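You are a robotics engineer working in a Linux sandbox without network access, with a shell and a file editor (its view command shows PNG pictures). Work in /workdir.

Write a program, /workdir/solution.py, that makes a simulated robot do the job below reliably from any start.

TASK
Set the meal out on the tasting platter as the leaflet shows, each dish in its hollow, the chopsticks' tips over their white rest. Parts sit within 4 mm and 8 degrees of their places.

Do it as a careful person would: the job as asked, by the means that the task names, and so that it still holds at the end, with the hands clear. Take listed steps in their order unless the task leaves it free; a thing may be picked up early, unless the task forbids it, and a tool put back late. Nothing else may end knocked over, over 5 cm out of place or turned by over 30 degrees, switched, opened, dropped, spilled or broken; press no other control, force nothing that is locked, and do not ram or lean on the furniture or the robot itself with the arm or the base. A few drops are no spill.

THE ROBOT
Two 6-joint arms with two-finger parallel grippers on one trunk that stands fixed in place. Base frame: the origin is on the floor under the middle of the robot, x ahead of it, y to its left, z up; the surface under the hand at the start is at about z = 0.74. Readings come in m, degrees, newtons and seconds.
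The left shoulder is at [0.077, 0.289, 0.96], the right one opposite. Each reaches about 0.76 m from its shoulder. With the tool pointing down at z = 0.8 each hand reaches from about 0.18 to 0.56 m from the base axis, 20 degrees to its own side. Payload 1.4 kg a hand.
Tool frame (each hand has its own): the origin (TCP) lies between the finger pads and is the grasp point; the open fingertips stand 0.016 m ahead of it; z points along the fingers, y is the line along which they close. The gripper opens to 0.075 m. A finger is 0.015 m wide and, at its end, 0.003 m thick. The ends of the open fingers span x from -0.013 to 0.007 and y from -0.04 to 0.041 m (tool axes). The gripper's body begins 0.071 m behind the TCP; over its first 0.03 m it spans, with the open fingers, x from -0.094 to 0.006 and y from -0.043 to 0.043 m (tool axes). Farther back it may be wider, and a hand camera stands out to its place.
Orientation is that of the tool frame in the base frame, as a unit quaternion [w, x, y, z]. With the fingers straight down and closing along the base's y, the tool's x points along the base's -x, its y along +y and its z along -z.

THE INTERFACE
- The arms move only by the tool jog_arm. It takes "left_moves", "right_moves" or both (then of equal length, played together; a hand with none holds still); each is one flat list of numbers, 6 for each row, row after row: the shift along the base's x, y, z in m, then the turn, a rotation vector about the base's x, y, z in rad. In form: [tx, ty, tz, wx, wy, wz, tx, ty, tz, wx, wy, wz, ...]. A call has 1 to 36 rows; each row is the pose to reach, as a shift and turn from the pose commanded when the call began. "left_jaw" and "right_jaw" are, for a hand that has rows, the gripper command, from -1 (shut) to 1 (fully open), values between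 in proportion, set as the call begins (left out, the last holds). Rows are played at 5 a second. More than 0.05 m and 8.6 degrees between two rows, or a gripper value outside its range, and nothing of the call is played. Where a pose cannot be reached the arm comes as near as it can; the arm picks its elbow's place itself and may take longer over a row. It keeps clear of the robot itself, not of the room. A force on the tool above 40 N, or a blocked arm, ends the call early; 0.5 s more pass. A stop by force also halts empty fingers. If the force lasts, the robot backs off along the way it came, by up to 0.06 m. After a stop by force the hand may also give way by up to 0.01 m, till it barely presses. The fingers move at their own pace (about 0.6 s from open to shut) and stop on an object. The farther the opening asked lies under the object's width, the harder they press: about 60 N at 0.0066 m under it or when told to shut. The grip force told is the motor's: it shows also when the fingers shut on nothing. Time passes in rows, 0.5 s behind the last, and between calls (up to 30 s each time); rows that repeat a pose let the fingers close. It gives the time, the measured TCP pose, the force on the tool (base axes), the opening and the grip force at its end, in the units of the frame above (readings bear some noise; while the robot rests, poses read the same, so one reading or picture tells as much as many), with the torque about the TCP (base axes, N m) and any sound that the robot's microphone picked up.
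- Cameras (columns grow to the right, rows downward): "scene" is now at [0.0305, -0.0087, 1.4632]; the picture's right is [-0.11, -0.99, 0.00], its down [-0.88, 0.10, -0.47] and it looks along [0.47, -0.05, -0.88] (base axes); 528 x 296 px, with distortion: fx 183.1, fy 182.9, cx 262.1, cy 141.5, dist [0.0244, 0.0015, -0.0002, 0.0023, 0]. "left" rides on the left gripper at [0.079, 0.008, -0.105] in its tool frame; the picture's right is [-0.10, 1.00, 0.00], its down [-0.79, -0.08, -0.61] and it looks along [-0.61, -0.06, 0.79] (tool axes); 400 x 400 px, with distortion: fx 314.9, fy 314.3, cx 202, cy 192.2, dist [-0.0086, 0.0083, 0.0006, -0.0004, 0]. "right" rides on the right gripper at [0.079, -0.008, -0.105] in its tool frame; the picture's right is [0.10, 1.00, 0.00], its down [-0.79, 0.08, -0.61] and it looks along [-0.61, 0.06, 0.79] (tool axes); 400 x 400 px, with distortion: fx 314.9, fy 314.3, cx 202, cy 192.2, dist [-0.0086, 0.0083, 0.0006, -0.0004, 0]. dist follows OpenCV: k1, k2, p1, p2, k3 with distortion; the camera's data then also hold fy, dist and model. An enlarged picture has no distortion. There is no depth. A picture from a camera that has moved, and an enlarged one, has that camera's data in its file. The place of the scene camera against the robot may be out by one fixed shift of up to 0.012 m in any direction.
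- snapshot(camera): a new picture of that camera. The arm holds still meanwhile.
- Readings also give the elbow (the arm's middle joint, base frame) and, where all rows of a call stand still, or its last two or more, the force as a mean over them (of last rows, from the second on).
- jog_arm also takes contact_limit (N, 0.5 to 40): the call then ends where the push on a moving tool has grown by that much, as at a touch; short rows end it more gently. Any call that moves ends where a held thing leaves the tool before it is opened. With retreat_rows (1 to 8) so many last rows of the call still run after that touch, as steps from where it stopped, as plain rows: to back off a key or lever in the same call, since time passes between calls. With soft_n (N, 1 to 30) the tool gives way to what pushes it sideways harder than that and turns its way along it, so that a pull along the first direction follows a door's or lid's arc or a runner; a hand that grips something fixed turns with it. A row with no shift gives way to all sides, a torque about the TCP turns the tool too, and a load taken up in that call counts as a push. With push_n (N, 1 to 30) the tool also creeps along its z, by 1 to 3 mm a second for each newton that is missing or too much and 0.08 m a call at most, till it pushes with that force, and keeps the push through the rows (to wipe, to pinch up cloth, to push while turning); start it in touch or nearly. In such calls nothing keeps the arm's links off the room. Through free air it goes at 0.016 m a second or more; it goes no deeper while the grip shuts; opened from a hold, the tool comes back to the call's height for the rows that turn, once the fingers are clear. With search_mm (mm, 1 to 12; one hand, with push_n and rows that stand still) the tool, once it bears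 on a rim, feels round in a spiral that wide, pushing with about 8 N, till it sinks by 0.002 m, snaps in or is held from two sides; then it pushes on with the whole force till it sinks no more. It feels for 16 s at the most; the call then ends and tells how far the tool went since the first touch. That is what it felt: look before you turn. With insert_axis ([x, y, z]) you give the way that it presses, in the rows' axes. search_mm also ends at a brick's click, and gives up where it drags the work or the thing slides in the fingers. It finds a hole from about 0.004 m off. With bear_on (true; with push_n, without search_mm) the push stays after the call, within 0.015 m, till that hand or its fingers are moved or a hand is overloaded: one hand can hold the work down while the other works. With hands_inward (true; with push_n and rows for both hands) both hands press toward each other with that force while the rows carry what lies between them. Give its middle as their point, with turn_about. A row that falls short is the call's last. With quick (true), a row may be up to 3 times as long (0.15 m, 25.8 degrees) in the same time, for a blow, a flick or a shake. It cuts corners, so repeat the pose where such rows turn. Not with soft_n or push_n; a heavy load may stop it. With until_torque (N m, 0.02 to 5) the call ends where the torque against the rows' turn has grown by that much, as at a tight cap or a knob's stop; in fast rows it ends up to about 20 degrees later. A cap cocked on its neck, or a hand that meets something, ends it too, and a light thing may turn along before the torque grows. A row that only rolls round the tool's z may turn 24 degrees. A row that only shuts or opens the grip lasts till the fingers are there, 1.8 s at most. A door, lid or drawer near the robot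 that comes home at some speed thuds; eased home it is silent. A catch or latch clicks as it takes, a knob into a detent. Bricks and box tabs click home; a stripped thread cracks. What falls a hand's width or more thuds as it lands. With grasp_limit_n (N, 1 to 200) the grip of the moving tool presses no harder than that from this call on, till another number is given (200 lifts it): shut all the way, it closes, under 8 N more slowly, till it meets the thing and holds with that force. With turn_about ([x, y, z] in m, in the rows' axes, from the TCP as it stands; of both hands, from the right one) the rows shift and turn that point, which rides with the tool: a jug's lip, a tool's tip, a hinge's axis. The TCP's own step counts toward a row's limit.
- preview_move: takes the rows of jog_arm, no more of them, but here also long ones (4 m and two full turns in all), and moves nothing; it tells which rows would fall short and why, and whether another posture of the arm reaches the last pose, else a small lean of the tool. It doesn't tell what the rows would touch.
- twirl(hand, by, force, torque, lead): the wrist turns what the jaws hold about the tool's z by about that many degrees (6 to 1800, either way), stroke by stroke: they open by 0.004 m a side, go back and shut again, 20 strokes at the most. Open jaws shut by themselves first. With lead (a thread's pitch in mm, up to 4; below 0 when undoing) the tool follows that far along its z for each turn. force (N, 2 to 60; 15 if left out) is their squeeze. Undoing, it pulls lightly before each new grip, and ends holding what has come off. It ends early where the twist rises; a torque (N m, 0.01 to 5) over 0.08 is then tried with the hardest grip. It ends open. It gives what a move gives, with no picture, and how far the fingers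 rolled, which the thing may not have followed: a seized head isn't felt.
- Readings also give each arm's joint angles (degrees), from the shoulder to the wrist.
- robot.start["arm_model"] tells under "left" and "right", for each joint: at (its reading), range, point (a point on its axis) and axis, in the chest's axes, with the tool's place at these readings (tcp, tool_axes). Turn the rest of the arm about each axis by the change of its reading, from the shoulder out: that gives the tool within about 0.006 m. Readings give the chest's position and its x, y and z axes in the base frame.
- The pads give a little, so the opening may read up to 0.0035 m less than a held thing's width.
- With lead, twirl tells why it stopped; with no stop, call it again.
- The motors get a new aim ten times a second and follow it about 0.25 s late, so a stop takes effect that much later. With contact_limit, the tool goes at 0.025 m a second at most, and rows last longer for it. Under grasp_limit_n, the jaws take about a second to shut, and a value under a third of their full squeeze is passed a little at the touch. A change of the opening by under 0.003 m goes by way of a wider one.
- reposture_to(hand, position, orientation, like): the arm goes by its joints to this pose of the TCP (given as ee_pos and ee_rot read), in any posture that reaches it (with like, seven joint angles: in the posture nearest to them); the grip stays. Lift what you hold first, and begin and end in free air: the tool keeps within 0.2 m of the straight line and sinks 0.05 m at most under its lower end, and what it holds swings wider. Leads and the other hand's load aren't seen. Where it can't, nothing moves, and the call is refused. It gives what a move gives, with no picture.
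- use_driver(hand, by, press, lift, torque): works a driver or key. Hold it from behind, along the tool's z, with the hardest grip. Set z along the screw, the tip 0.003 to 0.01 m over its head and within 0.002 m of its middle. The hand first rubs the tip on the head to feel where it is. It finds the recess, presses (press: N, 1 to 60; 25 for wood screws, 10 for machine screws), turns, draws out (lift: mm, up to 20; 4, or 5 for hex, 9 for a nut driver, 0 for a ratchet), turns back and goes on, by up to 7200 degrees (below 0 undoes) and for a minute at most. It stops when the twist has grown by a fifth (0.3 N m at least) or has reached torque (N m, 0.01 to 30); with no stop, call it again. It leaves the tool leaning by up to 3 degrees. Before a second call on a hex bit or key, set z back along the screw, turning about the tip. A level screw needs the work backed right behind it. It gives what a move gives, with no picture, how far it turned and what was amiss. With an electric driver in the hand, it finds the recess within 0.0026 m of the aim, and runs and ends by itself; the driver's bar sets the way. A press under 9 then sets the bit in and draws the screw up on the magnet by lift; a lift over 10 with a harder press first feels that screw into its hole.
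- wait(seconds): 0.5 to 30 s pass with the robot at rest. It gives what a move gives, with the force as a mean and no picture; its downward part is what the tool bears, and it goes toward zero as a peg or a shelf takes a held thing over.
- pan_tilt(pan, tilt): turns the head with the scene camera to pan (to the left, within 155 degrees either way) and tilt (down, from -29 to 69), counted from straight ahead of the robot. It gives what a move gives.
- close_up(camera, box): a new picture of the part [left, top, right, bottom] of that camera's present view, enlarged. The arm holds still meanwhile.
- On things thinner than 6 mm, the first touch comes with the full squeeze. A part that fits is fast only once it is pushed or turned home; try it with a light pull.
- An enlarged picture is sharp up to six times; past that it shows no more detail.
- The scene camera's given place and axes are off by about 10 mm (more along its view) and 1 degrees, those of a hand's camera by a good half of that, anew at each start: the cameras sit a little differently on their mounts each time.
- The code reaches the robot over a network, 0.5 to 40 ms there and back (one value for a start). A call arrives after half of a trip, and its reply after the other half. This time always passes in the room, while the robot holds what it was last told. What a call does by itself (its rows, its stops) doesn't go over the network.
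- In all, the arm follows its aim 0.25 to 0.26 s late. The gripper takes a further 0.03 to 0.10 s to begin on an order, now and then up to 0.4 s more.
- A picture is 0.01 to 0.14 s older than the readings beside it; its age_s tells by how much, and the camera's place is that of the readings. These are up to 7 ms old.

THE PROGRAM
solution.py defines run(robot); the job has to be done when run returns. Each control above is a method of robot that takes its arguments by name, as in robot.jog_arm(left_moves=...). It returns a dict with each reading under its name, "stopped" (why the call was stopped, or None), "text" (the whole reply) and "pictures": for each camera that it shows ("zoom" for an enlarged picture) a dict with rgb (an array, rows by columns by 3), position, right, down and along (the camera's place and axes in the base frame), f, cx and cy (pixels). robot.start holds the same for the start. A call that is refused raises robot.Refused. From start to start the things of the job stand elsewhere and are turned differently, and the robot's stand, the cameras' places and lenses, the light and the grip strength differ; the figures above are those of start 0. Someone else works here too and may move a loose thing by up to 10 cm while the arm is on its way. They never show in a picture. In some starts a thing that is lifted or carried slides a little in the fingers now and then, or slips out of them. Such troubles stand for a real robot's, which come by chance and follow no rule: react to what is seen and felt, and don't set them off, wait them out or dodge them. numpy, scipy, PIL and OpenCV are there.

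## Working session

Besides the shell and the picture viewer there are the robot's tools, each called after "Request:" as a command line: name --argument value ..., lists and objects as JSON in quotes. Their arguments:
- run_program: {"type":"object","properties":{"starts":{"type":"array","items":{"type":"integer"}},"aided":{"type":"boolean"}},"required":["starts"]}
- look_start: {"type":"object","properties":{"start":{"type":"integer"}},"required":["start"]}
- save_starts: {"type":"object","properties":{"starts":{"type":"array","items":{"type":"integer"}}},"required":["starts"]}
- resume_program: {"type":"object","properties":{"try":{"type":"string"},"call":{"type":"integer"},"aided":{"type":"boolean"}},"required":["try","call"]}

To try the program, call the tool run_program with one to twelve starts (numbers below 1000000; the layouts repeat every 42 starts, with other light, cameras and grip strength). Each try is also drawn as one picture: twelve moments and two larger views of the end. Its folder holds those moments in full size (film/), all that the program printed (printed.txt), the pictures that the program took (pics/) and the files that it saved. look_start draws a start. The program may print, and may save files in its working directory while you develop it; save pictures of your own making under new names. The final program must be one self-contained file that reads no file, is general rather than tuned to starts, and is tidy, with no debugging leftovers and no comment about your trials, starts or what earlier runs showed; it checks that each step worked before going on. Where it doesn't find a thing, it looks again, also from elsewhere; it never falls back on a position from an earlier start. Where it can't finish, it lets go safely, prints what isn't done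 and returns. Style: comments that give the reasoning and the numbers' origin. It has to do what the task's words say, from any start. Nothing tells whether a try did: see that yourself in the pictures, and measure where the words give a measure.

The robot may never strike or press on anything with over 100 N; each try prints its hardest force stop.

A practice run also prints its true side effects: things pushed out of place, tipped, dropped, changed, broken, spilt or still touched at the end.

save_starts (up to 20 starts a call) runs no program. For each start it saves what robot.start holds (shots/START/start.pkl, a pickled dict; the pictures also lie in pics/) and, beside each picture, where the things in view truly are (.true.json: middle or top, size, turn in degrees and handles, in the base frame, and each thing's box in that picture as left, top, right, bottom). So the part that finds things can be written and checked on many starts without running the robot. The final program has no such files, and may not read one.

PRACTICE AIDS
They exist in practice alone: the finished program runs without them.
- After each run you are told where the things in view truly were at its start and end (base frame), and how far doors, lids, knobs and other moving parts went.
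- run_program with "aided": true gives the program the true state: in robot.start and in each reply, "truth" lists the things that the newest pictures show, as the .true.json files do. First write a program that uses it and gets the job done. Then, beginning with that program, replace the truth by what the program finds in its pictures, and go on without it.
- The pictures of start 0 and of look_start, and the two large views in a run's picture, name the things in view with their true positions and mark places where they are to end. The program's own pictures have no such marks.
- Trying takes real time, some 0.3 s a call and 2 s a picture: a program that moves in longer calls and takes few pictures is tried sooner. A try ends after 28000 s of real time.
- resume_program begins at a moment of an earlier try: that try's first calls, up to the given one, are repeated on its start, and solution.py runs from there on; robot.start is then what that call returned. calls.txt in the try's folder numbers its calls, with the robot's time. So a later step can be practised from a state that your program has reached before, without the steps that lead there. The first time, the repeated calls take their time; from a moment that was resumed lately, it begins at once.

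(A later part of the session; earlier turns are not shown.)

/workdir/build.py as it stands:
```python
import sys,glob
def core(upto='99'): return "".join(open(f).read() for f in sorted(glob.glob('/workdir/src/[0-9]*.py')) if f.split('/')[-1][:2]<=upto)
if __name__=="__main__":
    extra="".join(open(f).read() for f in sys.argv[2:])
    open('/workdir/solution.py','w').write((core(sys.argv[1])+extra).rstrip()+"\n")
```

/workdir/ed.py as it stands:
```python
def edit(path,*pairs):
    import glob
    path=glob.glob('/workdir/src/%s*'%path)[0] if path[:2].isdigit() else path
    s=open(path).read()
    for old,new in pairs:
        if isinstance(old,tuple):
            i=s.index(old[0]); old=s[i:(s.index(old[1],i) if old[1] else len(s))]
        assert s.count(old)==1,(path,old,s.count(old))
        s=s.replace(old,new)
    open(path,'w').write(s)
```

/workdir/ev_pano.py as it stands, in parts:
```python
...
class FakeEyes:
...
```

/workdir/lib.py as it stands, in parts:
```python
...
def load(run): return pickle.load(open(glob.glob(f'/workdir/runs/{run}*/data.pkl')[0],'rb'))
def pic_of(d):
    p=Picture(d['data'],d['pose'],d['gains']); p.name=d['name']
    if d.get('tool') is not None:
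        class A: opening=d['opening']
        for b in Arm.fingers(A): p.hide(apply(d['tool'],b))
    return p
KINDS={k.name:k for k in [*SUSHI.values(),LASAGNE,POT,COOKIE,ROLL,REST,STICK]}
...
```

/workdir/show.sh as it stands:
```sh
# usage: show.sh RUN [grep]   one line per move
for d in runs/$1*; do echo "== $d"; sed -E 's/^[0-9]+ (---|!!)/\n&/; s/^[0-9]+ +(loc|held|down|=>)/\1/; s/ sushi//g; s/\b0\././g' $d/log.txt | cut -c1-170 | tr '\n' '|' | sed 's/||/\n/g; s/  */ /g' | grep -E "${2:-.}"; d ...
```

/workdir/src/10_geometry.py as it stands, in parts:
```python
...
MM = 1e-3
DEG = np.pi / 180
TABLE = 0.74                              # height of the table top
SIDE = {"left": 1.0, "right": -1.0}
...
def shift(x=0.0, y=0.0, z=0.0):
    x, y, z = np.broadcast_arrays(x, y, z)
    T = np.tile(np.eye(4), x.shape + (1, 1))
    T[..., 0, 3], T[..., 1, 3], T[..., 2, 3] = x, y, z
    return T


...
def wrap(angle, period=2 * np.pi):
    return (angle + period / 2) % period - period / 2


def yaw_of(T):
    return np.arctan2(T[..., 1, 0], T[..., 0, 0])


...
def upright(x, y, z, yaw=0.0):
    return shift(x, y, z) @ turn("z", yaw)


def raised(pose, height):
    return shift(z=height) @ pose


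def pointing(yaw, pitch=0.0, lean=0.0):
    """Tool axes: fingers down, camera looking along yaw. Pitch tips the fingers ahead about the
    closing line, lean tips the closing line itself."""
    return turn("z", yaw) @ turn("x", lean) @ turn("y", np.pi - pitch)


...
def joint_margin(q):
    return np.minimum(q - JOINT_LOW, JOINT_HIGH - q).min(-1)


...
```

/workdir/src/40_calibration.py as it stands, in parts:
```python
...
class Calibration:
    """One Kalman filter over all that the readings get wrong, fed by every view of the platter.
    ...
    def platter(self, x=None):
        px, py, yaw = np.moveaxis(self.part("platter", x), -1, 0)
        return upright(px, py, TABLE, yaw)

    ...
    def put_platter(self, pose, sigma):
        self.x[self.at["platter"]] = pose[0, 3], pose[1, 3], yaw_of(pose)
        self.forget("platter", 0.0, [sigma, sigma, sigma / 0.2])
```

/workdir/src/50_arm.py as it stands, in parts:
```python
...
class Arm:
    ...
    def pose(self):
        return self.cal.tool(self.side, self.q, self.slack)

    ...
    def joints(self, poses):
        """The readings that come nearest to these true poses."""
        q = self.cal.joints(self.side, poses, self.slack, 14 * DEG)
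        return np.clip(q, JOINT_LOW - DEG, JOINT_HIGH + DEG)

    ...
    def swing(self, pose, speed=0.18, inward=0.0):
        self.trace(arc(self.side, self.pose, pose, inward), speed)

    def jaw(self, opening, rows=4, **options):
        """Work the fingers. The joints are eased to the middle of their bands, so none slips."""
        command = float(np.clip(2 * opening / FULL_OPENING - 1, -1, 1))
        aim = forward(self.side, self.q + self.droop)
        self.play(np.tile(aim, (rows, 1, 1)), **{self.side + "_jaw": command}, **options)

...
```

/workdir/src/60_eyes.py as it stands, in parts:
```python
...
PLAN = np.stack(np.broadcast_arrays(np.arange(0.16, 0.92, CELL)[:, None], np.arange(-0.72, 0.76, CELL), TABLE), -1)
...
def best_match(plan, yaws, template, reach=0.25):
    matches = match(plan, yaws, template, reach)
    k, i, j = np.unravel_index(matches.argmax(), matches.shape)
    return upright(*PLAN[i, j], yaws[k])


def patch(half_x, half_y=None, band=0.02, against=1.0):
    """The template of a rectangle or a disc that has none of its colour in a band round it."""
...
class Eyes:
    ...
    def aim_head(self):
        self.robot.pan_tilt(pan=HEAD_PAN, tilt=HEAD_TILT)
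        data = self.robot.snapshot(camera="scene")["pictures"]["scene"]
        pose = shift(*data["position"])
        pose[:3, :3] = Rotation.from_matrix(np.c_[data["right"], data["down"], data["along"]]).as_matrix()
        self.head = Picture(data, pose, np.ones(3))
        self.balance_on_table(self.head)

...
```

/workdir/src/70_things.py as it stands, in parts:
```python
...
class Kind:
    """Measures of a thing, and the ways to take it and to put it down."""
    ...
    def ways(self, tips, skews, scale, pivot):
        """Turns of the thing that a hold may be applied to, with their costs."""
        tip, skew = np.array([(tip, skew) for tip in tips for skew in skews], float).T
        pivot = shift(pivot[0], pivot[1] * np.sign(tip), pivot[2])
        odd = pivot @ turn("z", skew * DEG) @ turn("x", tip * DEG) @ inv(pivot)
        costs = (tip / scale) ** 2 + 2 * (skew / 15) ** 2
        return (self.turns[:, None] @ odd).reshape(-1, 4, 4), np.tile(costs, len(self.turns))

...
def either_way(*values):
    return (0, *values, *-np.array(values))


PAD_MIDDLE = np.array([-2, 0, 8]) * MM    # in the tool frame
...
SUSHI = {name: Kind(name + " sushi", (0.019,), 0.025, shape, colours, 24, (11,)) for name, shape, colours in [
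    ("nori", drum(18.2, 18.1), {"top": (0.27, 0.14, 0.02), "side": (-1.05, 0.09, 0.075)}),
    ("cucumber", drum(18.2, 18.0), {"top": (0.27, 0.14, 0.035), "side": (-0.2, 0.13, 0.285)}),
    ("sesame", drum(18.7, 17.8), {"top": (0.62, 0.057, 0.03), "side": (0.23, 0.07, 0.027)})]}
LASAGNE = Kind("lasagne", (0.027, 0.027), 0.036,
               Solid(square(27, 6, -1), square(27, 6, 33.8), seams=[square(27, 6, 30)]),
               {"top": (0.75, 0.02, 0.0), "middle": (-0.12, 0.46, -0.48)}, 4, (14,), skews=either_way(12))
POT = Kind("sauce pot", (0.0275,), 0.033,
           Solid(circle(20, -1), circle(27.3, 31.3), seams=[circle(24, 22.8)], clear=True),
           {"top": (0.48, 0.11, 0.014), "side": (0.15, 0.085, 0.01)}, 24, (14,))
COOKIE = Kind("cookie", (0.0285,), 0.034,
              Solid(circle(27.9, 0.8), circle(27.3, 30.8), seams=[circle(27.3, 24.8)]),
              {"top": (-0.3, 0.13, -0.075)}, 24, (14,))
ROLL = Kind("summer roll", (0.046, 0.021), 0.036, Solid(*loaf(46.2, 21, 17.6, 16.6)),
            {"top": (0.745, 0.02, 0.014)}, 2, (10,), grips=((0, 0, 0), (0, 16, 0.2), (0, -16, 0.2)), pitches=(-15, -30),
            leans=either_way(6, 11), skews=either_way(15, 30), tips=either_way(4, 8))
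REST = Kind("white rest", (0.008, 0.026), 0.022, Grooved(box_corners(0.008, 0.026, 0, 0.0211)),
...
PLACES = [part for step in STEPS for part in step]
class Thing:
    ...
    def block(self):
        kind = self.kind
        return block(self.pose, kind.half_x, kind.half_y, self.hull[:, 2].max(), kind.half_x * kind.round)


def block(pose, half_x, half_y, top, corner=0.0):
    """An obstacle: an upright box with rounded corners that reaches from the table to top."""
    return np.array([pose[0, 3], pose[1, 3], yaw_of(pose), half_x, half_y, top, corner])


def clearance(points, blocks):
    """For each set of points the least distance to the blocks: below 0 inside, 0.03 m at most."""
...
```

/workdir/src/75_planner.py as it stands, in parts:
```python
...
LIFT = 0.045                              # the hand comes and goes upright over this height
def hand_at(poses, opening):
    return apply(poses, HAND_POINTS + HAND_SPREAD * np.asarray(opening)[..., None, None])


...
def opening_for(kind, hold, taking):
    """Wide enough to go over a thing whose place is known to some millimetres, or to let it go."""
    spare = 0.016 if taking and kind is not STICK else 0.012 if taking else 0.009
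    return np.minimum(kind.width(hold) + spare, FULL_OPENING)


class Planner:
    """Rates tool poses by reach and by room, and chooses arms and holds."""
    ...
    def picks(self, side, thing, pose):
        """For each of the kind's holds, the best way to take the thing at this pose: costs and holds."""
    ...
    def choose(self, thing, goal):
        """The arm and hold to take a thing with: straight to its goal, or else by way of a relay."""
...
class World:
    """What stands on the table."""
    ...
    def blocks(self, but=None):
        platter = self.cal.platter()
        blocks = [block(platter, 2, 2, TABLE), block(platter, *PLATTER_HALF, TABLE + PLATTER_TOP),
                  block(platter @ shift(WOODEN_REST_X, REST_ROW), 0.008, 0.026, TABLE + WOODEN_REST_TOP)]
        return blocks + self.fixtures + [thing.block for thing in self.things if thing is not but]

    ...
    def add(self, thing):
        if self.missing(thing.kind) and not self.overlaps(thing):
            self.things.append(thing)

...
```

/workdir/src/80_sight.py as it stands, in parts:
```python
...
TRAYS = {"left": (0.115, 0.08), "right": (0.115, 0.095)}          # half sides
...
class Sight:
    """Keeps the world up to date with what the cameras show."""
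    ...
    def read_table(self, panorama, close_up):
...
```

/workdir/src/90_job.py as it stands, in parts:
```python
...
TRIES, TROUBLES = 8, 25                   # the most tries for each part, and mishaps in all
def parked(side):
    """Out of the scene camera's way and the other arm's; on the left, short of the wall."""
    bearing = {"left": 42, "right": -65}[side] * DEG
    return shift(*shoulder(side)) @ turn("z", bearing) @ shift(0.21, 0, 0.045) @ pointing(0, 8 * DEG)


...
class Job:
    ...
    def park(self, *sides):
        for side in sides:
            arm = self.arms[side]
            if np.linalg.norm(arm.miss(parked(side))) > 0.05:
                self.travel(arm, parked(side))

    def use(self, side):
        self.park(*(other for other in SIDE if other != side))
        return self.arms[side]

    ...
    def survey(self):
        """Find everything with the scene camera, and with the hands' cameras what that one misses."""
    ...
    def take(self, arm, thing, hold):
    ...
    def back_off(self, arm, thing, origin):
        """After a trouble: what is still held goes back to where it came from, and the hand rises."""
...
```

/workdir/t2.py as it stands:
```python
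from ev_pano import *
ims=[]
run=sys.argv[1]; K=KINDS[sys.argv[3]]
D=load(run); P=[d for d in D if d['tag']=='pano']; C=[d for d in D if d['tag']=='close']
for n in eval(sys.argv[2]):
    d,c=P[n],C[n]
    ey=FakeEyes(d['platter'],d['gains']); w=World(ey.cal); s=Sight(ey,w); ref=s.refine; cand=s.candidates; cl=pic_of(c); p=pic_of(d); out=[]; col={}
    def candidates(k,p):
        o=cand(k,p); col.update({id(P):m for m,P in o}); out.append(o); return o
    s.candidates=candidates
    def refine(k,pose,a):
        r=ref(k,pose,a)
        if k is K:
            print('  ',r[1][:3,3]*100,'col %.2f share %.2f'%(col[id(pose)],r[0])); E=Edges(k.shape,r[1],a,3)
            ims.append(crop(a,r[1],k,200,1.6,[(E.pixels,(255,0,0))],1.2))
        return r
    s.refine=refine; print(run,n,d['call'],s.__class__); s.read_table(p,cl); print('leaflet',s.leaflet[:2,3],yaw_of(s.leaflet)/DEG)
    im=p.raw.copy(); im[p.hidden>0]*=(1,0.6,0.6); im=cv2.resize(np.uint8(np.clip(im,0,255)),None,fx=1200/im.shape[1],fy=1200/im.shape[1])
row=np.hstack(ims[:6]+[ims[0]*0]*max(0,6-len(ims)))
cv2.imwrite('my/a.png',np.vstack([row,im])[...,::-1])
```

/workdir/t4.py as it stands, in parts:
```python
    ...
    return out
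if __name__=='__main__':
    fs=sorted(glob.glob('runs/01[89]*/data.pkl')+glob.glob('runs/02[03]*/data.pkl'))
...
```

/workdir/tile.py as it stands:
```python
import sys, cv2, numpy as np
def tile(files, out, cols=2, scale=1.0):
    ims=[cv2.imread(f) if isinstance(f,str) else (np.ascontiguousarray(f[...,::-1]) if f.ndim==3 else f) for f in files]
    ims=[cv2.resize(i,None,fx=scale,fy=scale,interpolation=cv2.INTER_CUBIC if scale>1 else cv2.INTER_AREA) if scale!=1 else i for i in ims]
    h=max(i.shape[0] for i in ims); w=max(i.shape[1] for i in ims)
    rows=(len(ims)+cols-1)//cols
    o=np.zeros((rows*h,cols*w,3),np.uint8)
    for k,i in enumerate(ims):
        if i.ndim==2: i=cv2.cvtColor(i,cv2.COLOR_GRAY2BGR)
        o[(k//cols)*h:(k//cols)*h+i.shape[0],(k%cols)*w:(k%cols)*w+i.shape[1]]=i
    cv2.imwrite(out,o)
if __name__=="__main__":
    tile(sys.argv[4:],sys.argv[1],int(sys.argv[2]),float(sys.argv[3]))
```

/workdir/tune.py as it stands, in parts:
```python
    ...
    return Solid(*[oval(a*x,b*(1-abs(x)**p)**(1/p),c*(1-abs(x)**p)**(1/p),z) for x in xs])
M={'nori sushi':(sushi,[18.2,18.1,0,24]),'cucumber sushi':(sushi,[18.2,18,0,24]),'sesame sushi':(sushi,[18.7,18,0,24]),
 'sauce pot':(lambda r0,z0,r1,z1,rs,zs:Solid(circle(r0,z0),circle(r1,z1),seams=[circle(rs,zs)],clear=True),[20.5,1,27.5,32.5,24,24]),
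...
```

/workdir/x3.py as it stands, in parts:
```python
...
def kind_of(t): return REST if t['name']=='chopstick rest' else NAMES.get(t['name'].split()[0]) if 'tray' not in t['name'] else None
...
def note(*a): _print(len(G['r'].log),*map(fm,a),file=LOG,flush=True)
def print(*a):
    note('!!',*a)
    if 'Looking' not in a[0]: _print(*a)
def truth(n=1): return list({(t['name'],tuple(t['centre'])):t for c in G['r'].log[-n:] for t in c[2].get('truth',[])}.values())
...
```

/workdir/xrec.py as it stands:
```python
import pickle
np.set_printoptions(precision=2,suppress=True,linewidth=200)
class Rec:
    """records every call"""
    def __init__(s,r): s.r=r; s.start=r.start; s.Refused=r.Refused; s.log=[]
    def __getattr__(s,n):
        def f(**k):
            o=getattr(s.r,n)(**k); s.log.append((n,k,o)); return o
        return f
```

```bash
cd /workdir; python3 sc.py 024 | cut -c1-150 | grep -E '^024|!!' | awk '{k=$0; sub(/^ *[0-9]+ /,"",k); k=substr(k,1,40); if(c[k]++<3) print}' | head -50; grep -n -i -E 'lasagn' runs/024_start25/log.txt | head -12 | cut -c1-140
```

```text
024_start20 OK   cucum 1.7 sauce 1.7 nori  1.6 turn 0 tilt 0 | moves 14 relay 0 round 0 astray 0
024_start21 OK   nori  2.4 cucum 2.0 nori  1.9 turn 1 tilt 0 | moves 16 relay 1 round 0 astray 0
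      63 !! Looking again: the sauce pot is not where it was
024_start22 OK   sesam 2.5 white 2.4 chops 1.9 turn 2 tilt 0 | moves 18 relay 1 round 0 astray 0
      230 !! Looking again: the right arm was stopped: stopped in row 6 (right hand): the held thing left the tool; the commanded pose i
024_start23 OK   white 2.0 sauce 1.7 chops 1.5 turn 1 tilt 0 | moves 15 relay 0 round 0 astray 0
024_start24 OK   sauce 1.9 cooki 1.5 white 1.5 turn 2 tilt 0 | moves 14 relay 1 round 0 astray 0
024_start25 FAIL lasag 417.8 cooki 2.7 chops 1.6 turn 40 tilt 0 | moves 17 relay 1 round 36 astray 0
      122 !! Looking again: the lasagne is out of reach
      130 !! Looking again: the lasagne is out of reach
      138 !! Looking again: the lasagne is out of reach
      189 !! Looking again: a lasagne is not to be seen
      233 !! Looking again: a lasagne is not to be seen
      581 !! Not done: lasagne
024_start26 OK   sauce 2.2 cooki 1.9 lasag 1.9 turn 2 tilt 0 | moves 17 relay 2 round 0 astray 0
      358 !! Looking again: the sesame sushi is not where it was
024_start27 OK   chops 2.7 sauce 2.1 white 2.0 turn 1 tilt 0 | moves 14 relay 0 round 0 astray 0
22:122 --- lasagne [75.0 -19.4] inf None 
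23:122 !! Looking again: the lasagne is out of reach
25:130 --- lasagne [75.0 -19.4] inf None 
26:130 !! Looking again: the lasagne is out of reach
28:138 --- lasagne [75.0 -19.4] inf None 
29:138 !! Looking again: the lasagne is out of reach
31:146 --- lasagne [75.0 -19.4] inf None 
32:146 !! Looking again: the lasagne is out of reach
33:154 survey sauce  [-2.6 0.2 0.5] 0 chopst [-23.2 -6.4 -0.2] 0 MISSING lasagne
46:189 !! Looking again: a lasagne is not to be seen
47:198 survey sauce  [-2.6 0.2 0.5] 0 chopst [-23.2 -6.4 -0.2] 0 MISSING lasagne
60:233 !! Looking again: a lasagne is not to be seen
```

```bash
cd /workdir; cat > t5.py <<'E'
from ev_pano import *
D=load('024_start25'); P=[d for d in D if d['tag']=='pano']; d=[p for p in P if p['call']==122][0]
ey=FakeEyes(d['platter'],d['gains']); w=World(ey.cal); s=Sight(ey,w); p=pic_of(d); s.read_table(p,p)
print('platter',d['platter'][:2,3],'leaflet',s.leaflet[:2,3],yaw_of(s.leaflet)/DEG,[t for t in d['truth'] if 'leaf' in t['name'] or 'lasa' in t['name']])
cv2.imwrite('my/a.png',cv2.resize(d['data']['rgb'][:330,300:1100],None,fx=1.4,fy=1.4)[...,::-1])
t=[t for t in w.things if t.kind is LASAGNE][0]; t.pose=shift(-0.015)@t.pose; w.fixtures=[b-(0.015,0,0,0,0,0,0) for b in w.fixtures]
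k=t.kind; ways,wc=k.pick_ways
for pitch in (40,48,51,55,60,65):
  for lean in (0,):
    level=14*MM+8*MM*np.cos(pitch*DEG)+7.5*MM*np.sin(pitch*DEG); h=shift(0,0,level)@pointing(0,pitch*DEG,lean*DEG)@shift(*-PAD_MIDDLE)
    T=t.pose@ways@h; q=ey.cal.joints('right',np.array([T,raised(T,LIFT)])); m=joint_margin(q).min(0)/DEG
    room=clearance(hand_at(T,opening_for(k,ways@h,True)),w.blocks(t))*1e3; y=wrap(yaw_of(t.pose@ways))/DEG
    print(pitch,*['| y%.0f m%.0f(e%.0f) r%.0f'%(y[i],m[i],q[:,i,2].min()/DEG,room[i]) for i in np.argsort(y) if abs(y[i])<70])
E
OMP_NUM_THREADS=1 python3 t5.py
```

```text
platter [0.54 0.07] leaflet [0.76 0.1 ] 12.0 [{'name': 'lasagne square', 'centre': [0.735, -0.203, 0.758], 'size': [0.054, 0.054, 0.036], 'yaw': -48.0, 'tilt': 0, 'foot_top_z': [0.74, 0.776]}]
40 | y-58 m-15(e14) r14 | y-46 m-15(e14) r14 | y-34 m-15(e14) r14 | y32 m-15(e14) r14 | y44 m-15(e14) r14 | y56 m-15(e14) r14
48 | y-58 m-15(e14) r7 | y-46 m-15(e14) r8 | y-34 m-15(e14) r8 | y32 m-15(e14) r14 | y44 m-15(e14) r14 | y56 m-15(e14) r14
51 | y-58 m-15(e14) r-0 | y-46 m-15(e14) r0 | y-34 m-15(e14) r1 | y32 m2(e31) r14 | y44 m-15(e14) r14 | y56 m-15(e14) r14
55 | y-58 m-15(e14) r-11 | y-46 m-15(e14) r-11 | y-34 m-15(e14) r-11 | y32 m16(e45) r11 | y44 m-10(e19) r11 | y56 m-15(e14) r11
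60 | y-58 m-15(e14) r-26 | y-46 m-15(e14) r-26 | y-34 m-15(e14) r-24 | y32 m26(e55) r-3 | y44 m12(e41) r-4 | y56 m-15(e14) r-4
65 | y-58 m-15(e14) r-38 | y-46 m-15(e14) r-34 | y-34 m5(e34) r-24 | y32 m33(e62) r-18 | y44 m21(e50) r-18 | y56 m-15(e14) r-18
```

View /workdir/my/a.png

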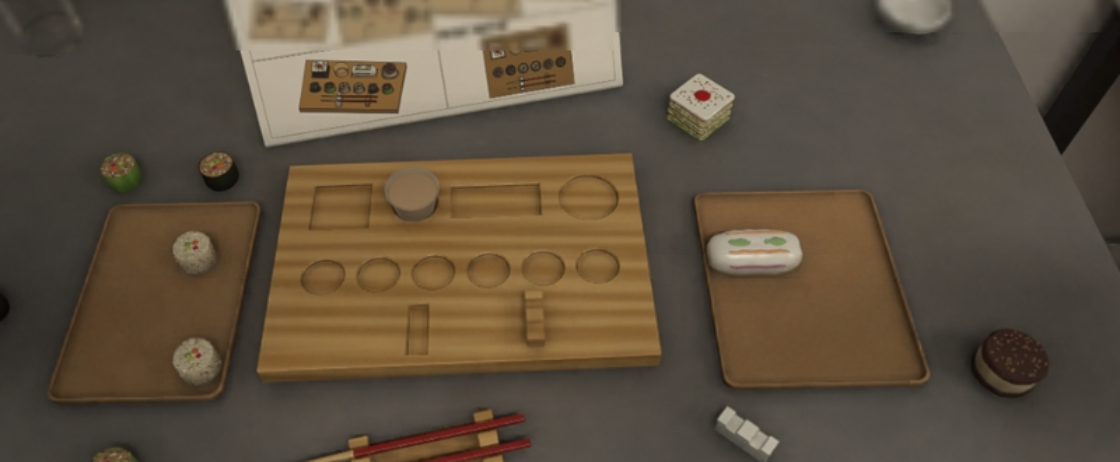

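```bash
cd /workdir; cat > /tmp/e1.py <<'E'
from ed import edit
edit('70',('''SUSHI = {name: Kind(name + " sushi", (0.019,), 0.025, shape, colours, 24, (11,)) for name, shape, colours in [
''','''SUSHI = {name: Kind(name + " sushi", (0.019,), 0.025, shape, colours, 24, (11,), pitches=FAR)
         for name, shape, colours in [
'''),
('''4, (14,), skews=either_way(12))''','''4, (14, 20),
               grips=((0, 0, 0), (0, -11, 1.5)), pitches=FAR, skews=either_way(12, 19))'''),
('''(0.15, 0.085, 0.01)}, 24, (14,))''','''(0.15, 0.085, 0.01)}, 24, (14, 19), pitches=FAR)'''),
('''(-0.3, 0.13, -0.075)}, 24, (14,))''','''(-0.3, 0.13, -0.075)}, 24, (14, 19), pitches=FAR)'''),
('''(0, -16, 0.2)), pitches=(-15, -30),
            leans=either_way(6, 11)''','''(0, -16, 0.2)),
            pitches=(-15, -30, 54), leans=either_way(6, 11)'''),
('''PAD_MIDDLE = np.array([-2, 0, 8]) * MM    # in the tool frame
''','''PAD_MIDDLE = np.array([-2, 0, 8]) * MM    # in the tool frame
FAR = (54, 56, 58)                        # each degree of pitch adds 2 mm of reach, till the camera meets the table
'''))
edit('80',('''            self.trays.append((tray, halves))
''','''            self.trays.append((tray, halves))
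            for sign, (half_x, half_y) in product((-1, 1), [halves]):
                rims += [block(tray @ shift(x=sign * half_x), 0.004, half_y, TABLE + TRAY_RIM),
                         block(tray @ shift(y=sign * half_y), half_x, 0.004, TABLE + TRAY_RIM)]
'''),("        self.trays = []\n","        self.trays, rims = [], []\n"),("self.room + [block(self.holder","self.room + rims + [block(self.holder"),
("TRAY_FLOOR = 0.004\n","TRAY_FLOOR, TRAY_RIM = 0.004, 0.011\n"),
('''        for side, halves in TRAYS.items():
            tray = best_match(warm * (y * SIDE[side] > 0), np.arange(-30, 31, 4) * DEG, patch(*halves, against=0.5))
            self.trays.append((tray, halves))
            for sign, (half_x, half_y) in product((-1, 1), [halves]):
''','''        for side, (half_x, half_y) in TRAYS.items():
            halves = np.array([half_x, half_y])
            tray = best_match(warm * (y * SIDE[side] > 0), np.arange(-30, 31, 4) * DEG, patch(*halves, against=0.5))
            self.trays.append((tray, halves))
            for sign in (-1, 1):
'''),("np.add(halves, 0.012)","halves + 0.012"))
E
python3 /tmp/e1.py; OMP_NUM_THREADS=1 python3 t2.py 024_start25 '(8,)' 'chopstick'; grep survey runs/024_start25/log.txt | cut -c1-100 | head -8; bash show.sh 024_start22 | sed -n '7,10p' | cut -c1-500
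```

```text
024_start25 8 154 <class 'lib.Sight'>
   [34.47 11.11 75.78] col 0.77 share 1.00
   [32.14 10.57 75.78] col 0.76 share 1.00
   [38.5  -3.39 74.  ] col 0.31 share 0.29
   [36.08 -3.79 74.  ] col 0.30 share 0.29
leaflet [0.76 0.1 ] 12.0
59 survey chopst [-23.1 -6.1 -0.2] 0
92 survey sauce  [1.6 -0.7 -1.5] 0 chopst [-23.1 -6.3 -0.1] 0
122 survey sauce  [-2.6 0.2 0.5] 0 chopst [-23.2 -6.4 -0.1] 0
130 survey sauce  [-2.6 0.2 0.5] 0 chopst [-23.2 -6.5 -0.2] 0
138 survey sauce  [-2.6 0.2 0.5] 0 chopst [-23.2 -6.4 -0.1] 0
146 survey sauce  [-2.6 0.2 0.5] 0 chopst [-23.2 -6.4 -0.2] 0
154 survey sauce  [-2.6 0.2 0.5] 0 chopst [-23.2 -6.4 -0.2] 0 MISSING lasagne
198 survey sauce  [-2.6 0.2 0.5] 0 chopst [-23.2 -6.4 -0.2] 0 MISSING lasagne
194 --- cookie [53.0 -14.1] .17 right tilt 10|loc .75 [.9 -.3 -2.7]|loc .73 [.8 -.4 -2.3]|held .48 .94 d [2.9 .3 10.8] e [.3 .4 -.3] 8 SLID|held .92 .94 d [-.1 .0 .1] e [-.5 .1 .3] 0 |down [-.2 -.4 -.2] F 3.10 tilt 17|=> seen [-.6 -.3 .0] 0d true [-.3 -.1 .0] tilt 0
220 --- summer roll [41.9 -28.6] .96 right tilt 20|loc 1.00 [.1 .3 .6]|loc .94 [-.4 -.5 .8]|229 back_off open 22.50 [41.6 -28.6 79.5]
230 !! Looking again: the right arm was stopped: stopped in row 6 (right hand): the held thing left the tool; the commanded pose is now the measured one
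239 --- summer roll [41.8 -28.2] 1.11 right tilt 20|loc 1.00 [-.3 .3 .8]|loc .95 [-.5 -.3 1.0]|held .90 .93 d [-.0 .4 .0] e [-.4 .6 .3] 0 |held .93 .88 d [.2 .3 .1] e [-.2 -1.9 .7] 1 |down [.8 .5 .4] F 2.30 tilt 19|=> seen [.3 1.2 .0] 0d true [.4 1.7 .0] tilt 0
```

View /workdir/my/a.png

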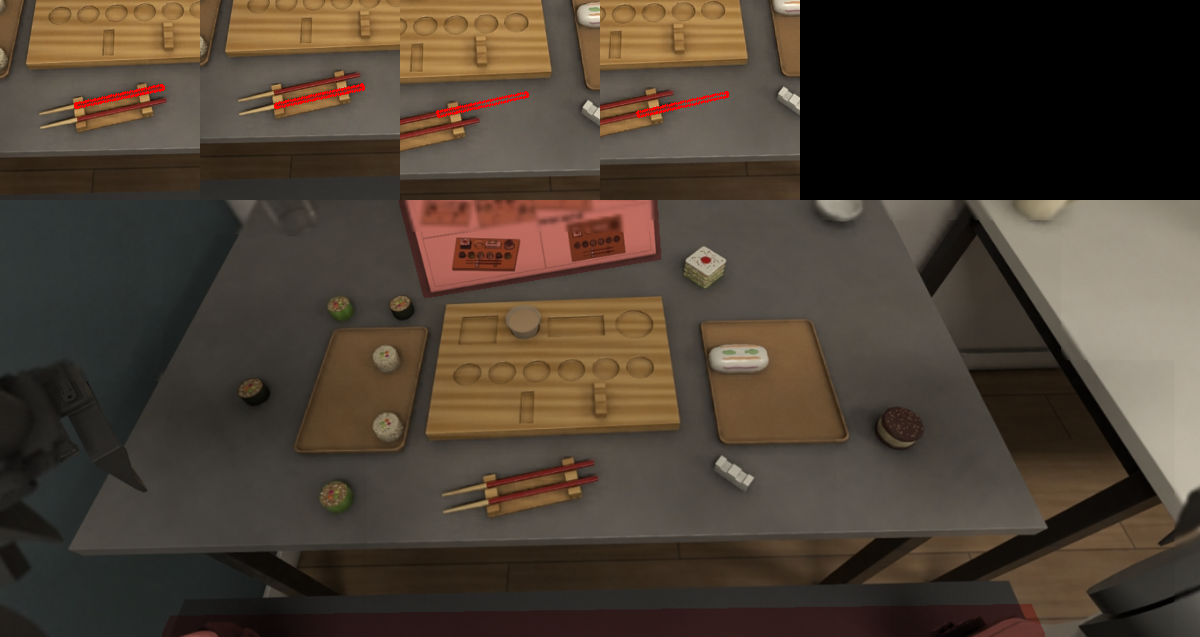

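```bash
cd /workdir; cat > t6.py <<'E'
from lib import *
import multiprocessing as mp,time
def one(a):
    name,seed=a; rng=np.random.default_rng(seed); k=KINDS[name]; cal=Calibration(); px,py=rng.uniform(.41,.555),rng.uniform(-.08,.12)
    cal.put_platter(upright(px,py,0,(-90+180*(rng.random()<.15)+rng.uniform(-7,7))*DEG),1e-3); w=World(cal); pl=Planner(cal,w)
    L=upright(px+.2,py,TABLE,rng.uniform(-12,12)*DEG); w.fixtures=[block(L@shift(.1),.1,.21,TABLE+.08),block(L@shift(.115),.085,.21,TABLE+.3),block(shift(.5,py+.8),1,.1,2)]
    P=PLAN[::8,::8].reshape(-1,3); d=P-cal.platter()[:3,3]
    w.free_spots=P[(np.abs(d[:,1])<0.45)&(d[:,0]>-0.25)&((d[:,0]<-0.17)|(np.abs(d[:,1])>.23)&(d[:,0]<-.12))&(P[:,0]>0.22)]
    s=1 if 'sushi' in name else -1
    while True:
        r=rng.choice([rng.uniform(.66,.705),rng.uniform(.14,.2)],p=[.75,.25]); b=rng.uniform(-60,60)*DEG; pose=upright(.06+r*np.cos(b),.3*s+r*np.sin(b),TABLE,rng.uniform(0,7)); t=Thing(k,pose)
        if pose[0,3]>.21 and abs(pose[1,3]-py)<.55 and clearance(t.hull+(0,0,.012),w.blocks()[1:])>.025: break
    w.things=[t]; goal=cal.platter()@[p for kk,p in PLACES if kk is k][0]; t0=time.time(); c,side,h=pl.choose(t,goal)
    return name,r,wrap(yaw_of(pose)-b,np.pi)/DEG,c,time.time()-t0,px,py,pose[:2,3]
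if __name__=='__main__':
    R=mp.Pool(2).map(one,[(n,s) for n in ('lasagne','summer roll','cookie','nori sushi') for s in range(int(sys.argv[1]))])
    for n in dict.fromkeys(r[0] for r in R):
        a=[r for r in R if r[0]==n]; print(n,'time %.1f'%max(r[4] for r in a),'cost',np.percentile([min(r[3],99) for r in a],(50,80)))
        print('   ',*['r%.3f y%.0f c%.0f;'%r[1:4] for r in sorted(a,key=lambda r:r[1]) if r[3]>12])
E
time OMP_NUM_THREADS=1 timeout 570 python3 t6.py 40
```

```text
lasagne time 6.7 cost [4.55 5.92]
   
summer roll time 18.8 cost [4.92 8.16]
    r0.681 y85 cinf; r0.687 y85 cinf; r0.687 y-73 c14; r0.688 y88 cinf; r0.692 y89 cinf; r0.699 y69 c15; r0.704 y-56 c13;
cookie time 0.7 cost [3.87 4.21]
   
nori sushi time 0.4 cost [3.42 4.24]
   
real	1m29.394s
user	2m46.451s
sys	0m6.083s
```

```bash
cd /workdir; cat > /tmp/e1.py <<'E'
from ed import edit
edit('70',('skews=either_way(15, 30), tips','skews=either_way(15, 28, 38), tips'))
edit('t6.py',("for n in ('lasagne','summer roll','cookie','nori sushi')","for n in sys.argv[2:]"))
E
python3 /tmp/e1.py; time OMP_NUM_THREADS=1 timeout 570 python3 t6.py 60 'summer roll' 'sauce pot'
```

```text
summer roll time 24.4 cost [5.11 9.53]
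    r0.662 y-88 c19; r0.665 y87 c19; r0.681 y85 c20; r0.687 y85 c21; r0.687 y-73 c14; r0.688 y88 cinf; r0.692 y89 cinf; r0.693 y67 c13; r0.695 y-80 c21; r0.699 y69 c15; r0.704 y-56 c12;
sauce pot time 5.9 cost [3.92 4.49]
   
real	3m2.420s
user	5m15.275s
sys	0m10.889s
```

```bash
cd /workdir; cat > x5.py <<'E'
# practice only: try the far holds
def work(s):
    for side,arm in s.arms.items(): arm.swing(parked(side))
    s.eyes.aim_head()
    for k,pitch,tip,off,lean,skew in [(ROLL,48,10,0,0,28),(ROLL,48,10,0,11,38),(ROLL,40,10,16,6,38),(ROLL,51,10,-16,0,28),(LASAGNE,56,20,0,0,19),(LASAGNE,54,14,-11,0,12),(LASAGNE,56,20,-11,0,19),(COOKIE,58,19,0,0,0),(POT,58,19,0,0,0),(SUSHI['sesame'],56,11,0,0,0)]:
        s.survey(); best=(np.inf,)
        K=Kind(k.name,k.halves,k.height,k.shape,k.colours,len(k.turns),(tip,),grips=((0,off,0),),pitches=(pitch,),leans=(lean,-lean),skews=(skew,-skew)); old=k.holds,k.hold_costs,k.pick_ways
        k.holds,k.hold_costs,k.pick_ways=K.holds[-2:],K.hold_costs[-2:],K.pick_ways
        for t in s.world.things:
            for side in SIDE if t.kind is k else ():
                c,h=s.planner.picks(side,t,t.pose); best=min(best,(c.min(),side,h[c.argmin()],t),key=lambda b:b[0])
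        k.holds,k.hold_costs,k.pick_ways=old
        note('!! TEST',k.name,pitch,tip,off,lean,skew,float(best[0]),*[str((x['centre'],x['yaw'],x['tilt'])) for x in truth(8) if kind_of(x) is k])
        if np.isfinite(best[0]):
            _,side,h,t=best; arm=s.use(side); origin=t.pose; jaw=arm.jaw
            def j(o,**kw):
                jaw(o,**kw)
                if o==0: note('!! closed',float(arm.opening*1e3))
            arm.jaw=j
            try: s.take(arm,t,h); note('!! taken')
            except Trouble as e: note('!!',str(e))
            arm.jaw=jaw; s.back_off(arm,t,origin); s.planner.failures=[]; s.park(side); s.eyes.take('scene')
            note('!! after',*[str((x['centre'],x['yaw'],x['tilt'])) for x in truth(1) if kind_of(x) is k])
Job.work=work; TROUBLES=1
E
python3 build.py 90 xrec.py x3.py x5.py
```

```text
(no output)
```

Request:
run_program --starts '[27,23]' --aided true

```text
start 27: the program ran to its end; ended at 492 s after 316 calls; force stops 0; side effects: none; picture: runs/025_start27/film.png
truly, at the start (base frame, m): tasting platter middle [0.483, -0.074, 0.76], turned -92.0 degrees; nori sushi piece middle [0.686, 0.272, 0.752], turned 109.0 degrees; cucumber sushi piece middle [0.41, 0.297, 0.756], turned -7.0 degrees; sesame sushi piece middle [0.281, 0.259, 0.752], turned 125.0 degrees; nori sushi piece middle [0.336, 0.377, 0.752], turned 33.0 degrees; cucumber sushi piece middle [0.451, 0.37, 0.752], turned 33.0 degrees; lasagne square middle [0.424, -0.535, 0.758], turned -101.0 degrees; peanut sauce pot middle [0.644, -0.455, 0.756], turned 56.0 degrees; mint summer roll middle [0.621, -0.345, 0.758], turned -116.0 degrees; small cookie sandwich middle [0.382, -0.383, 0.761], turned -9.0 degrees; chopstick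 rest middle [0.28, -0.142, 0.751], turned 56.0 degrees; red chopstick middle [0.256, 0.008, 0.761], turned -100.0 degrees; red chopstick middle [0.28, 0.004, 0.761], turned -100.0 degrees; chopstick holder middle [0.265, -0.009, 0.751], turned -100.0 degrees; sushi tray middle [0.45, 0.26, 0.745], turned -90.0 degrees; takeaway tray middle [0.45, -0.375, 0.745], turned -90.0 degrees
truly, at the end (base frame, m): tasting platter middle [0.483, -0.074, 0.76], turned -92.0 degrees; nori sushi piece middle [0.686, 0.272, 0.752], turned 109.0 degrees; cucumber sushi piece middle [0.41, 0.297, 0.756], turned -7.0 degrees; sesame sushi piece middle [0.614, 0.31, 0.752], turned -8.0 degrees; sesame sushi piece middle [0.281, 0.259, 0.752], turned 125.0 degrees; nori sushi piece middle [0.336, 0.377, 0.752], turned 33.0 degrees; cucumber sushi piece middle [0.451, 0.37, 0.752], turned 33.0 degrees; lasagne square middle [0.432, -0.533, 0.758], turned 95.0 degrees; peanut sauce pot middle [0.643, -0.454, 0.756], turned 116.0 degrees; mint summer roll middle [0.628, -0.343, 0.758], turned -163.0 degrees; small cookie sandwich middle [0.383, -0.382, 0.761], turned 81.0 degrees; chopstick rest middle [0.28, -0.142, 0.751], turned 56.0 degrees; red chopstick middle [0.256, 0.008, 0.761], turned -100.0 degrees; red chopstick middle [0.28, 0.004, 0.761], turned -100.0 degrees; sushi tray middle [0.45, 0.26, 0.745], turned -90.0 degrees; takeaway tray middle [0.45, -0.375, 0.745], turned -90.0 degrees
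Not done: lasagne, sauce pot, cookie, summer roll, nori sushi, nori sushi, cucumber sushi, cucumber sushi, sesame sushi, sesame sushi, white rest, chopstick, chopstick

start 23: the program ran to its end; ended at 368 s after 234 calls; force stops 0; side effects: none; picture: runs/025_start23/film.png
truly, at the start (base frame, m): tasting platter middle [0.469, 0.059, 0.76], turned -91.0 degrees; nori sushi piece middle [0.279, 0.352, 0.752], turned -30.0 degrees; cucumber sushi piece middle [0.53, 0.358, 0.756], turned 48.0 degrees; sesame sushi piece middle [0.613, 0.451, 0.752], turned 63.0 degrees; sesame sushi piece middle [0.342, 0.494, 0.752], turned 44.0 degrees; nori sushi piece middle [0.434, 0.49, 0.752], turned -69.0 degrees; lasagne square middle [0.299, -0.194, 0.758], turned 155.0 degrees; peanut sauce pot middle [0.299, -0.369, 0.756], turned -35.0 degrees; mint summer roll middle [0.563, -0.454, 0.758], turned 46.0 degrees; small cookie sandwich middle [0.618, -0.309, 0.757], turned -138.0 degrees; chopstick rest middle [0.291, -0.034, 0.751], turned 151.0 degrees; red chopstick middle [0.258, 0.155, 0.761], turned -90.0 degrees; red chopstick middle [0.282, 0.155, 0.761], turned -90.0 degrees; chopstick holder middle [0.27, 0.14, 0.751], turned -90.0 degrees; takeaway tray middle [0.451, -0.275, 0.745], turned -90.0 degrees; sushi tray middle [0.45, 0.36, 0.745], turned -90.0 degrees
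truly, at the end (base frame, m): tasting platter middle [0.469, 0.059, 0.76], turned -91.0 degrees; nori sushi piece middle [0.279, 0.352, 0.752], turned -30.0 degrees; cucumber sushi piece middle [0.53, 0.358, 0.756], turned 48.0 degrees; sesame sushi piece middle [0.615, 0.449, 0.752], turned 3.0 degrees; sesame sushi piece middle [0.342, 0.494, 0.752], turned 44.0 degrees; nori sushi piece middle [0.434, 0.49, 0.752], turned -69.0 degrees; cucumber sushi piece middle [0.665, 0.313, 0.752], turned -64.0 degrees; lasagne square middle [0.299, -0.194, 0.758], turned 155.0 degrees; peanut sauce pot middle [0.301, -0.369, 0.756], turned -35.0 degrees; mint summer roll middle [0.567, -0.454, 0.758], turned -6.0 degrees; small cookie sandwich middle [0.681, -0.312, 0.757], turned -139.0 degrees; chopstick rest middle [0.291, -0.034, 0.751], turned 151.0 degrees; red chopstick middle [0.258, 0.155, 0.761], turned -90.0 degrees; red chopstick middle [0.282, 0.155, 0.761], turned -90.0 degrees; sushi tray middle [0.45, 0.36, 0.745], turned -90.0 degrees; chopstick holder middle [0.27, 0.14, 0.751], turned -90.0 degrees
Not done: lasagne, sauce pot, cookie, summer roll, nori sushi, nori sushi, cucumber sushi, cucumber sushi, sesame sushi, sesame sushi, white rest, chopstick, chopstick
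```

```bash
cd /workdir; bash show.sh 025 | sed 's/!! //g' | grep -v 'Not done' | tr '\n' ' ' | sed 's/[0-9]* TEST/\n/g' | cut -c1-420
```

```text
== runs/025_start23 |
 summer roll 48 10 0 0 28 8.31 ([.563, -.454, .758], 46.0, 0)|loc .88 [-.5 -1.1 .9]|loc .75 [-.4 -.6 .9] 67 closed 48.30 68 the fingers did not close on the summer roll|68 back_off open 75.00 [56.4 -45.5 76.6] 71 after ([.566, -.453, .758], 27.0, 0) 
 summer roll 48 10 0 11 38 15.57 ([.566, -.453, .758], 27.0, 0)|loc .92 [-.8 .4 .8]|loc .80 [-.7 .1 .5] 90 closed 48.60 91 the fingers did not close on the summer roll|91 back_off open 74.50 [56.9 -44.9 77.2] 94 after ([.57, -.451, .758], 2.0, 0) 
 summer roll 40 10 16 6 38 14.14 ([.57, -.451, .758], 2.0, 0)|loc .90 [.0 .5 -.1]|loc .86 [.6 -.0 .4] 110 closed 49.00 111 the fingers did not close on the summer roll|111 back_off open 74.90 [58.8 -45.7 76.9] 114 after ([.559, -.451, .758], -19.0, 0) 
 summer roll 51 10 -16 0 28 8.46 ([.559, -.451, .758], -19.0, 0)|loc .82 [.3 -.5 .4]|loc .83 [1.1 -.4 .9] 131 closed 49.00 132 the fingers did not close on the summer roll|132 back_off open 74.40 [54.4 -45.1 76.4] 135 after ([.567, -.454, .758], -6.0, 0) 
 lasagne 56 20 0 0 19 inf ([.299, -.194, .758], 155.0, 0) 
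 lasagne 54 14 -11 0 12 inf ([.299, -.194, .758], 155.0, 0) 
 lasagne 56 20 -11 0 19 inf ([.299, -.194, .758], 155.0, 0) 
 cookie 58 19 0 0 0 2.08 ([.618, -.309, .757], -138.0, 0)|loc .23 [-63.2 3.7 .0] 170 the cookie is not where it was|170 back_off open 74.40 [57.7 -30.6 82.0] 173 after ([.681, -.312, .757], -139.0, 0) 
 sauce pot 58 19 0 0 0 2.38 ([.299, -.369, .756], -35.0, 0)|loc .84 [-.3 1.5 -.1]|loc .83 [-.1 .6 -.5] 189 closed 54.10|held .87 .91 d [-1.1 .7 -.7] e [.5 1.4 .6] 2  191 taken|191 back_off open 54.10 [30.0 -35.2 77.6]|192 RELAY/BACK [30.7 -36.4 74.0]|held .85 .94 d [-1.2 -1.2 -.7] e [-1.8 1.4 -1.2] 1 |held .84 .91 d [-1.3 -1.2 -.7] e [-.4 -.0 .1] 1 |down [.2 -.7 -.1] F .40 tilt 57 203 after ([.301, -.369, .756], -35.
 sesame 56 11 0 0 0 2.65 ([.613, .451, .752], 63.0, 0) ([.342, .494, .752], 44.0, 0)|loc .74 [.3 -.1 .3]|loc .82 [-.4 -.4 .9] 220 closed 36.50|held .87 .97 d [.0 -.1 -.2] e [-.4 -1.8 .3] 0  222 taken|222 back_off open 36.50 [61.4 45.0 78.4]|223 RELAY/BACK [62.1 45.4 74.0]|held .97 1.00 d [-.0 .0 -.1] e [-.6 .8 .4] 0 |held .97 1.00 d [-.0 .0 -.1] e [-.3 1.5 .0] 1 |down [.6 -.3 .2] F 2.50 tilt 56 234 after ([.615, .449
 summer roll 48 10 0 0 28 8.32 ([.621, -.345, .758], -116.0, 0)|loc .95 [2.5 1.5 .5]|loc .87 [3.4 2.4 -.4] 67 closed 48.20 68 the fingers did not close on the summer roll|68 back_off open 75.00 [61.5 -34.7 76.6] 71 after ([.623, -.344, .758], -137.0, 0) 
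 summer roll 48 10 0 11 38 15.57 ([.623, -.344, .758], -137.0, 0)|loc .87 [1.3 1.7 .6]|loc .85 [2.4 2.3 -.0] 89 closed 48.40 90 the fingers did not close on the summer roll|90 back_off open 74.90 [61.5 -34.3 77.1] 93 after ([.63, -.341, .758], -161.0, 0) 
 summer roll 40 10 16 6 38 14.14 ([.63, -.341, .758], -161.0, 0)|loc .98 [1.0 1.6 -.1]|loc .94 [1.5 1.3 .1] 109 closed 50.10 110 the fingers did not close on the summer roll|110 back_off open 75.30 [63.6 -34.0 76.8] 113 after ([.619, -.344, .758], -179.0, 0) 
 summer roll 51 10 -16 0 28 8.47 ([.619, -.344, .758], -179.0, 0)|loc .83 [2.4 1.2 -.0]|loc .87 [2.8 1.5 .5] 130 closed 48.70 131 the fingers did not close on the summer roll|131 back_off open 74.90 [59.5 -35.1 76.5] 134 after ([.628, -.343, .758], -163.0, 0) 
 lasagne 56 20 0 0 19 4.99 ([.424, -.535, .758], -101.0, 0)|loc .85 [3.0 .8 -.1]|loc .80 [4.1 1.1 -.1] 151 closed 55.20|held .46 .80 d [-3.9 .2 4.3] e [3.3 .8 1.7] 2 SLID 153 taken|153 back_off open 55.20 [41.5 -52.8 78.8]|154 RELAY/BACK [42.2 -53.3 74.0]|held .80 .82 d [-.0 .1 .2] e [4.9 2.0 .6] 4 |held .79 .82 d [-.0 .2 .2] e [5.4 1.5 1.0] 4 |down [1.3 -1.4 .8] F 2.50 tilt 53 166 after ([.424, -.538, .758], 174.0, 
 lasagne 54 14 -11 0 12 2.94 ([.424, -.538, .758], 174.0, 0)|loc .87 [3.0 1.7 .3]|loc .78 [3.6 1.9 .4] 183 closed 57.60|held .61 .82 d [-4.4 -.4 2.8] e [6.5 -2.7 2.6] 1 SLID 185 taken|185 back_off open 57.60 [40.3 -52.7 78.3]|186 RELAY/BACK [42.2 -53.5 74.0]|held .76 .90 d [-.1 -.2 .1] e [2.2 -2.3 1.1] 5 |held .75 .85 d [.0 -.2 .1] e [2.3 -1.1 1.8] 5 |held .79 .82 d [.2 -.1 .4] e [1.4 -2.3 1.1] 3 |held .79 .82 d [.2 
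 lasagne 56 20 -11 0 19 5.00 ([.429, -.537, .758], 97.0, 0)|loc .85 [4.9 1.2 .1]|loc .85 [5.1 1.1 .3] 224 closed 60.50 225 the fingers did not close on the lasagne|225 back_off open 75.20 [41.1 -52.9 77.4] 228 after ([.432, -.533, .758], 95.0, 0) 
 cookie 58 19 0 0 0 1.97 ([.382, -.383, .761], -9.0, 0)|loc .81 [3.0 3.7 .6]|loc .75 [3.3 2.8 1.3] 244 closed 56.30|held .69 .71 d [.8 .2 .7] e [4.0 3.5 .1] 0  246 taken|246 back_off open 56.30 [37.8 -37.1 79.7]|247 RELAY/BACK [38.0 -38.0 74.4]|held .71 .75 d [1.2 .2 .4] e [1.6 -2.2 -1.2] 3 |held .68 .69 d [1.1 .2 .5] e [1.2 -1.5 -2.0] 3 |held .68 .61 d [1.1 .1 .5] e [1.5 -1.6 -2.1] 3 |down [.5 -.2 -1.2] F 3.20 tilt 
 sauce pot 58 19 0 0 0 2.22 ([.644, -.455, .756], 56.0, 0)|loc .93 [1.3 2.0 -2.4]|loc .80 [1.9 1.8 -1.8] 277 closed 54.20|held .91 .91 d [-.1 .9 -.2] e [2.9 2.3 -1.8] 1  279 taken|279 back_off open 54.20 [63.1 -44.7 78.3]|280 RELAY/BACK [64.1 -45.0 74.0]|held .82 .82 d [-.1 -.1 -.0] e [2.5 .5 -1.7] 1 |down [-1.0 .1 -1.2] F .60 tilt 58 288 after ([.643, -.454, .756], 116.0, 0) 
 sesame 56 11 0 0 0 2.65 ([.615, .312, .752], 53.0, 0) ([.281, .259, .752], 125.0, 0)|loc .76 [-2.8 .2 1.4]|loc .81 [-2.3 .8 1.3] 305 closed 36.70|held .95 1.00 d [.3 -.1 .1] e [-1.8 -1.0 -.1] 1  307 taken|307 back_off open 36.70 [60.2 31.1 78.5]|308 RELAY/BACK [60.8 31.4 74.0]|held 1.00 1.00 d [.5 .1 -.1] e [-.8 1.3 .7] 0 |down [-.5 -.4 .1] F 1.40 tilt 56 316 after ([.614, .31, .752], -8.0, 0) ([.281, .259, .752], 1
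```

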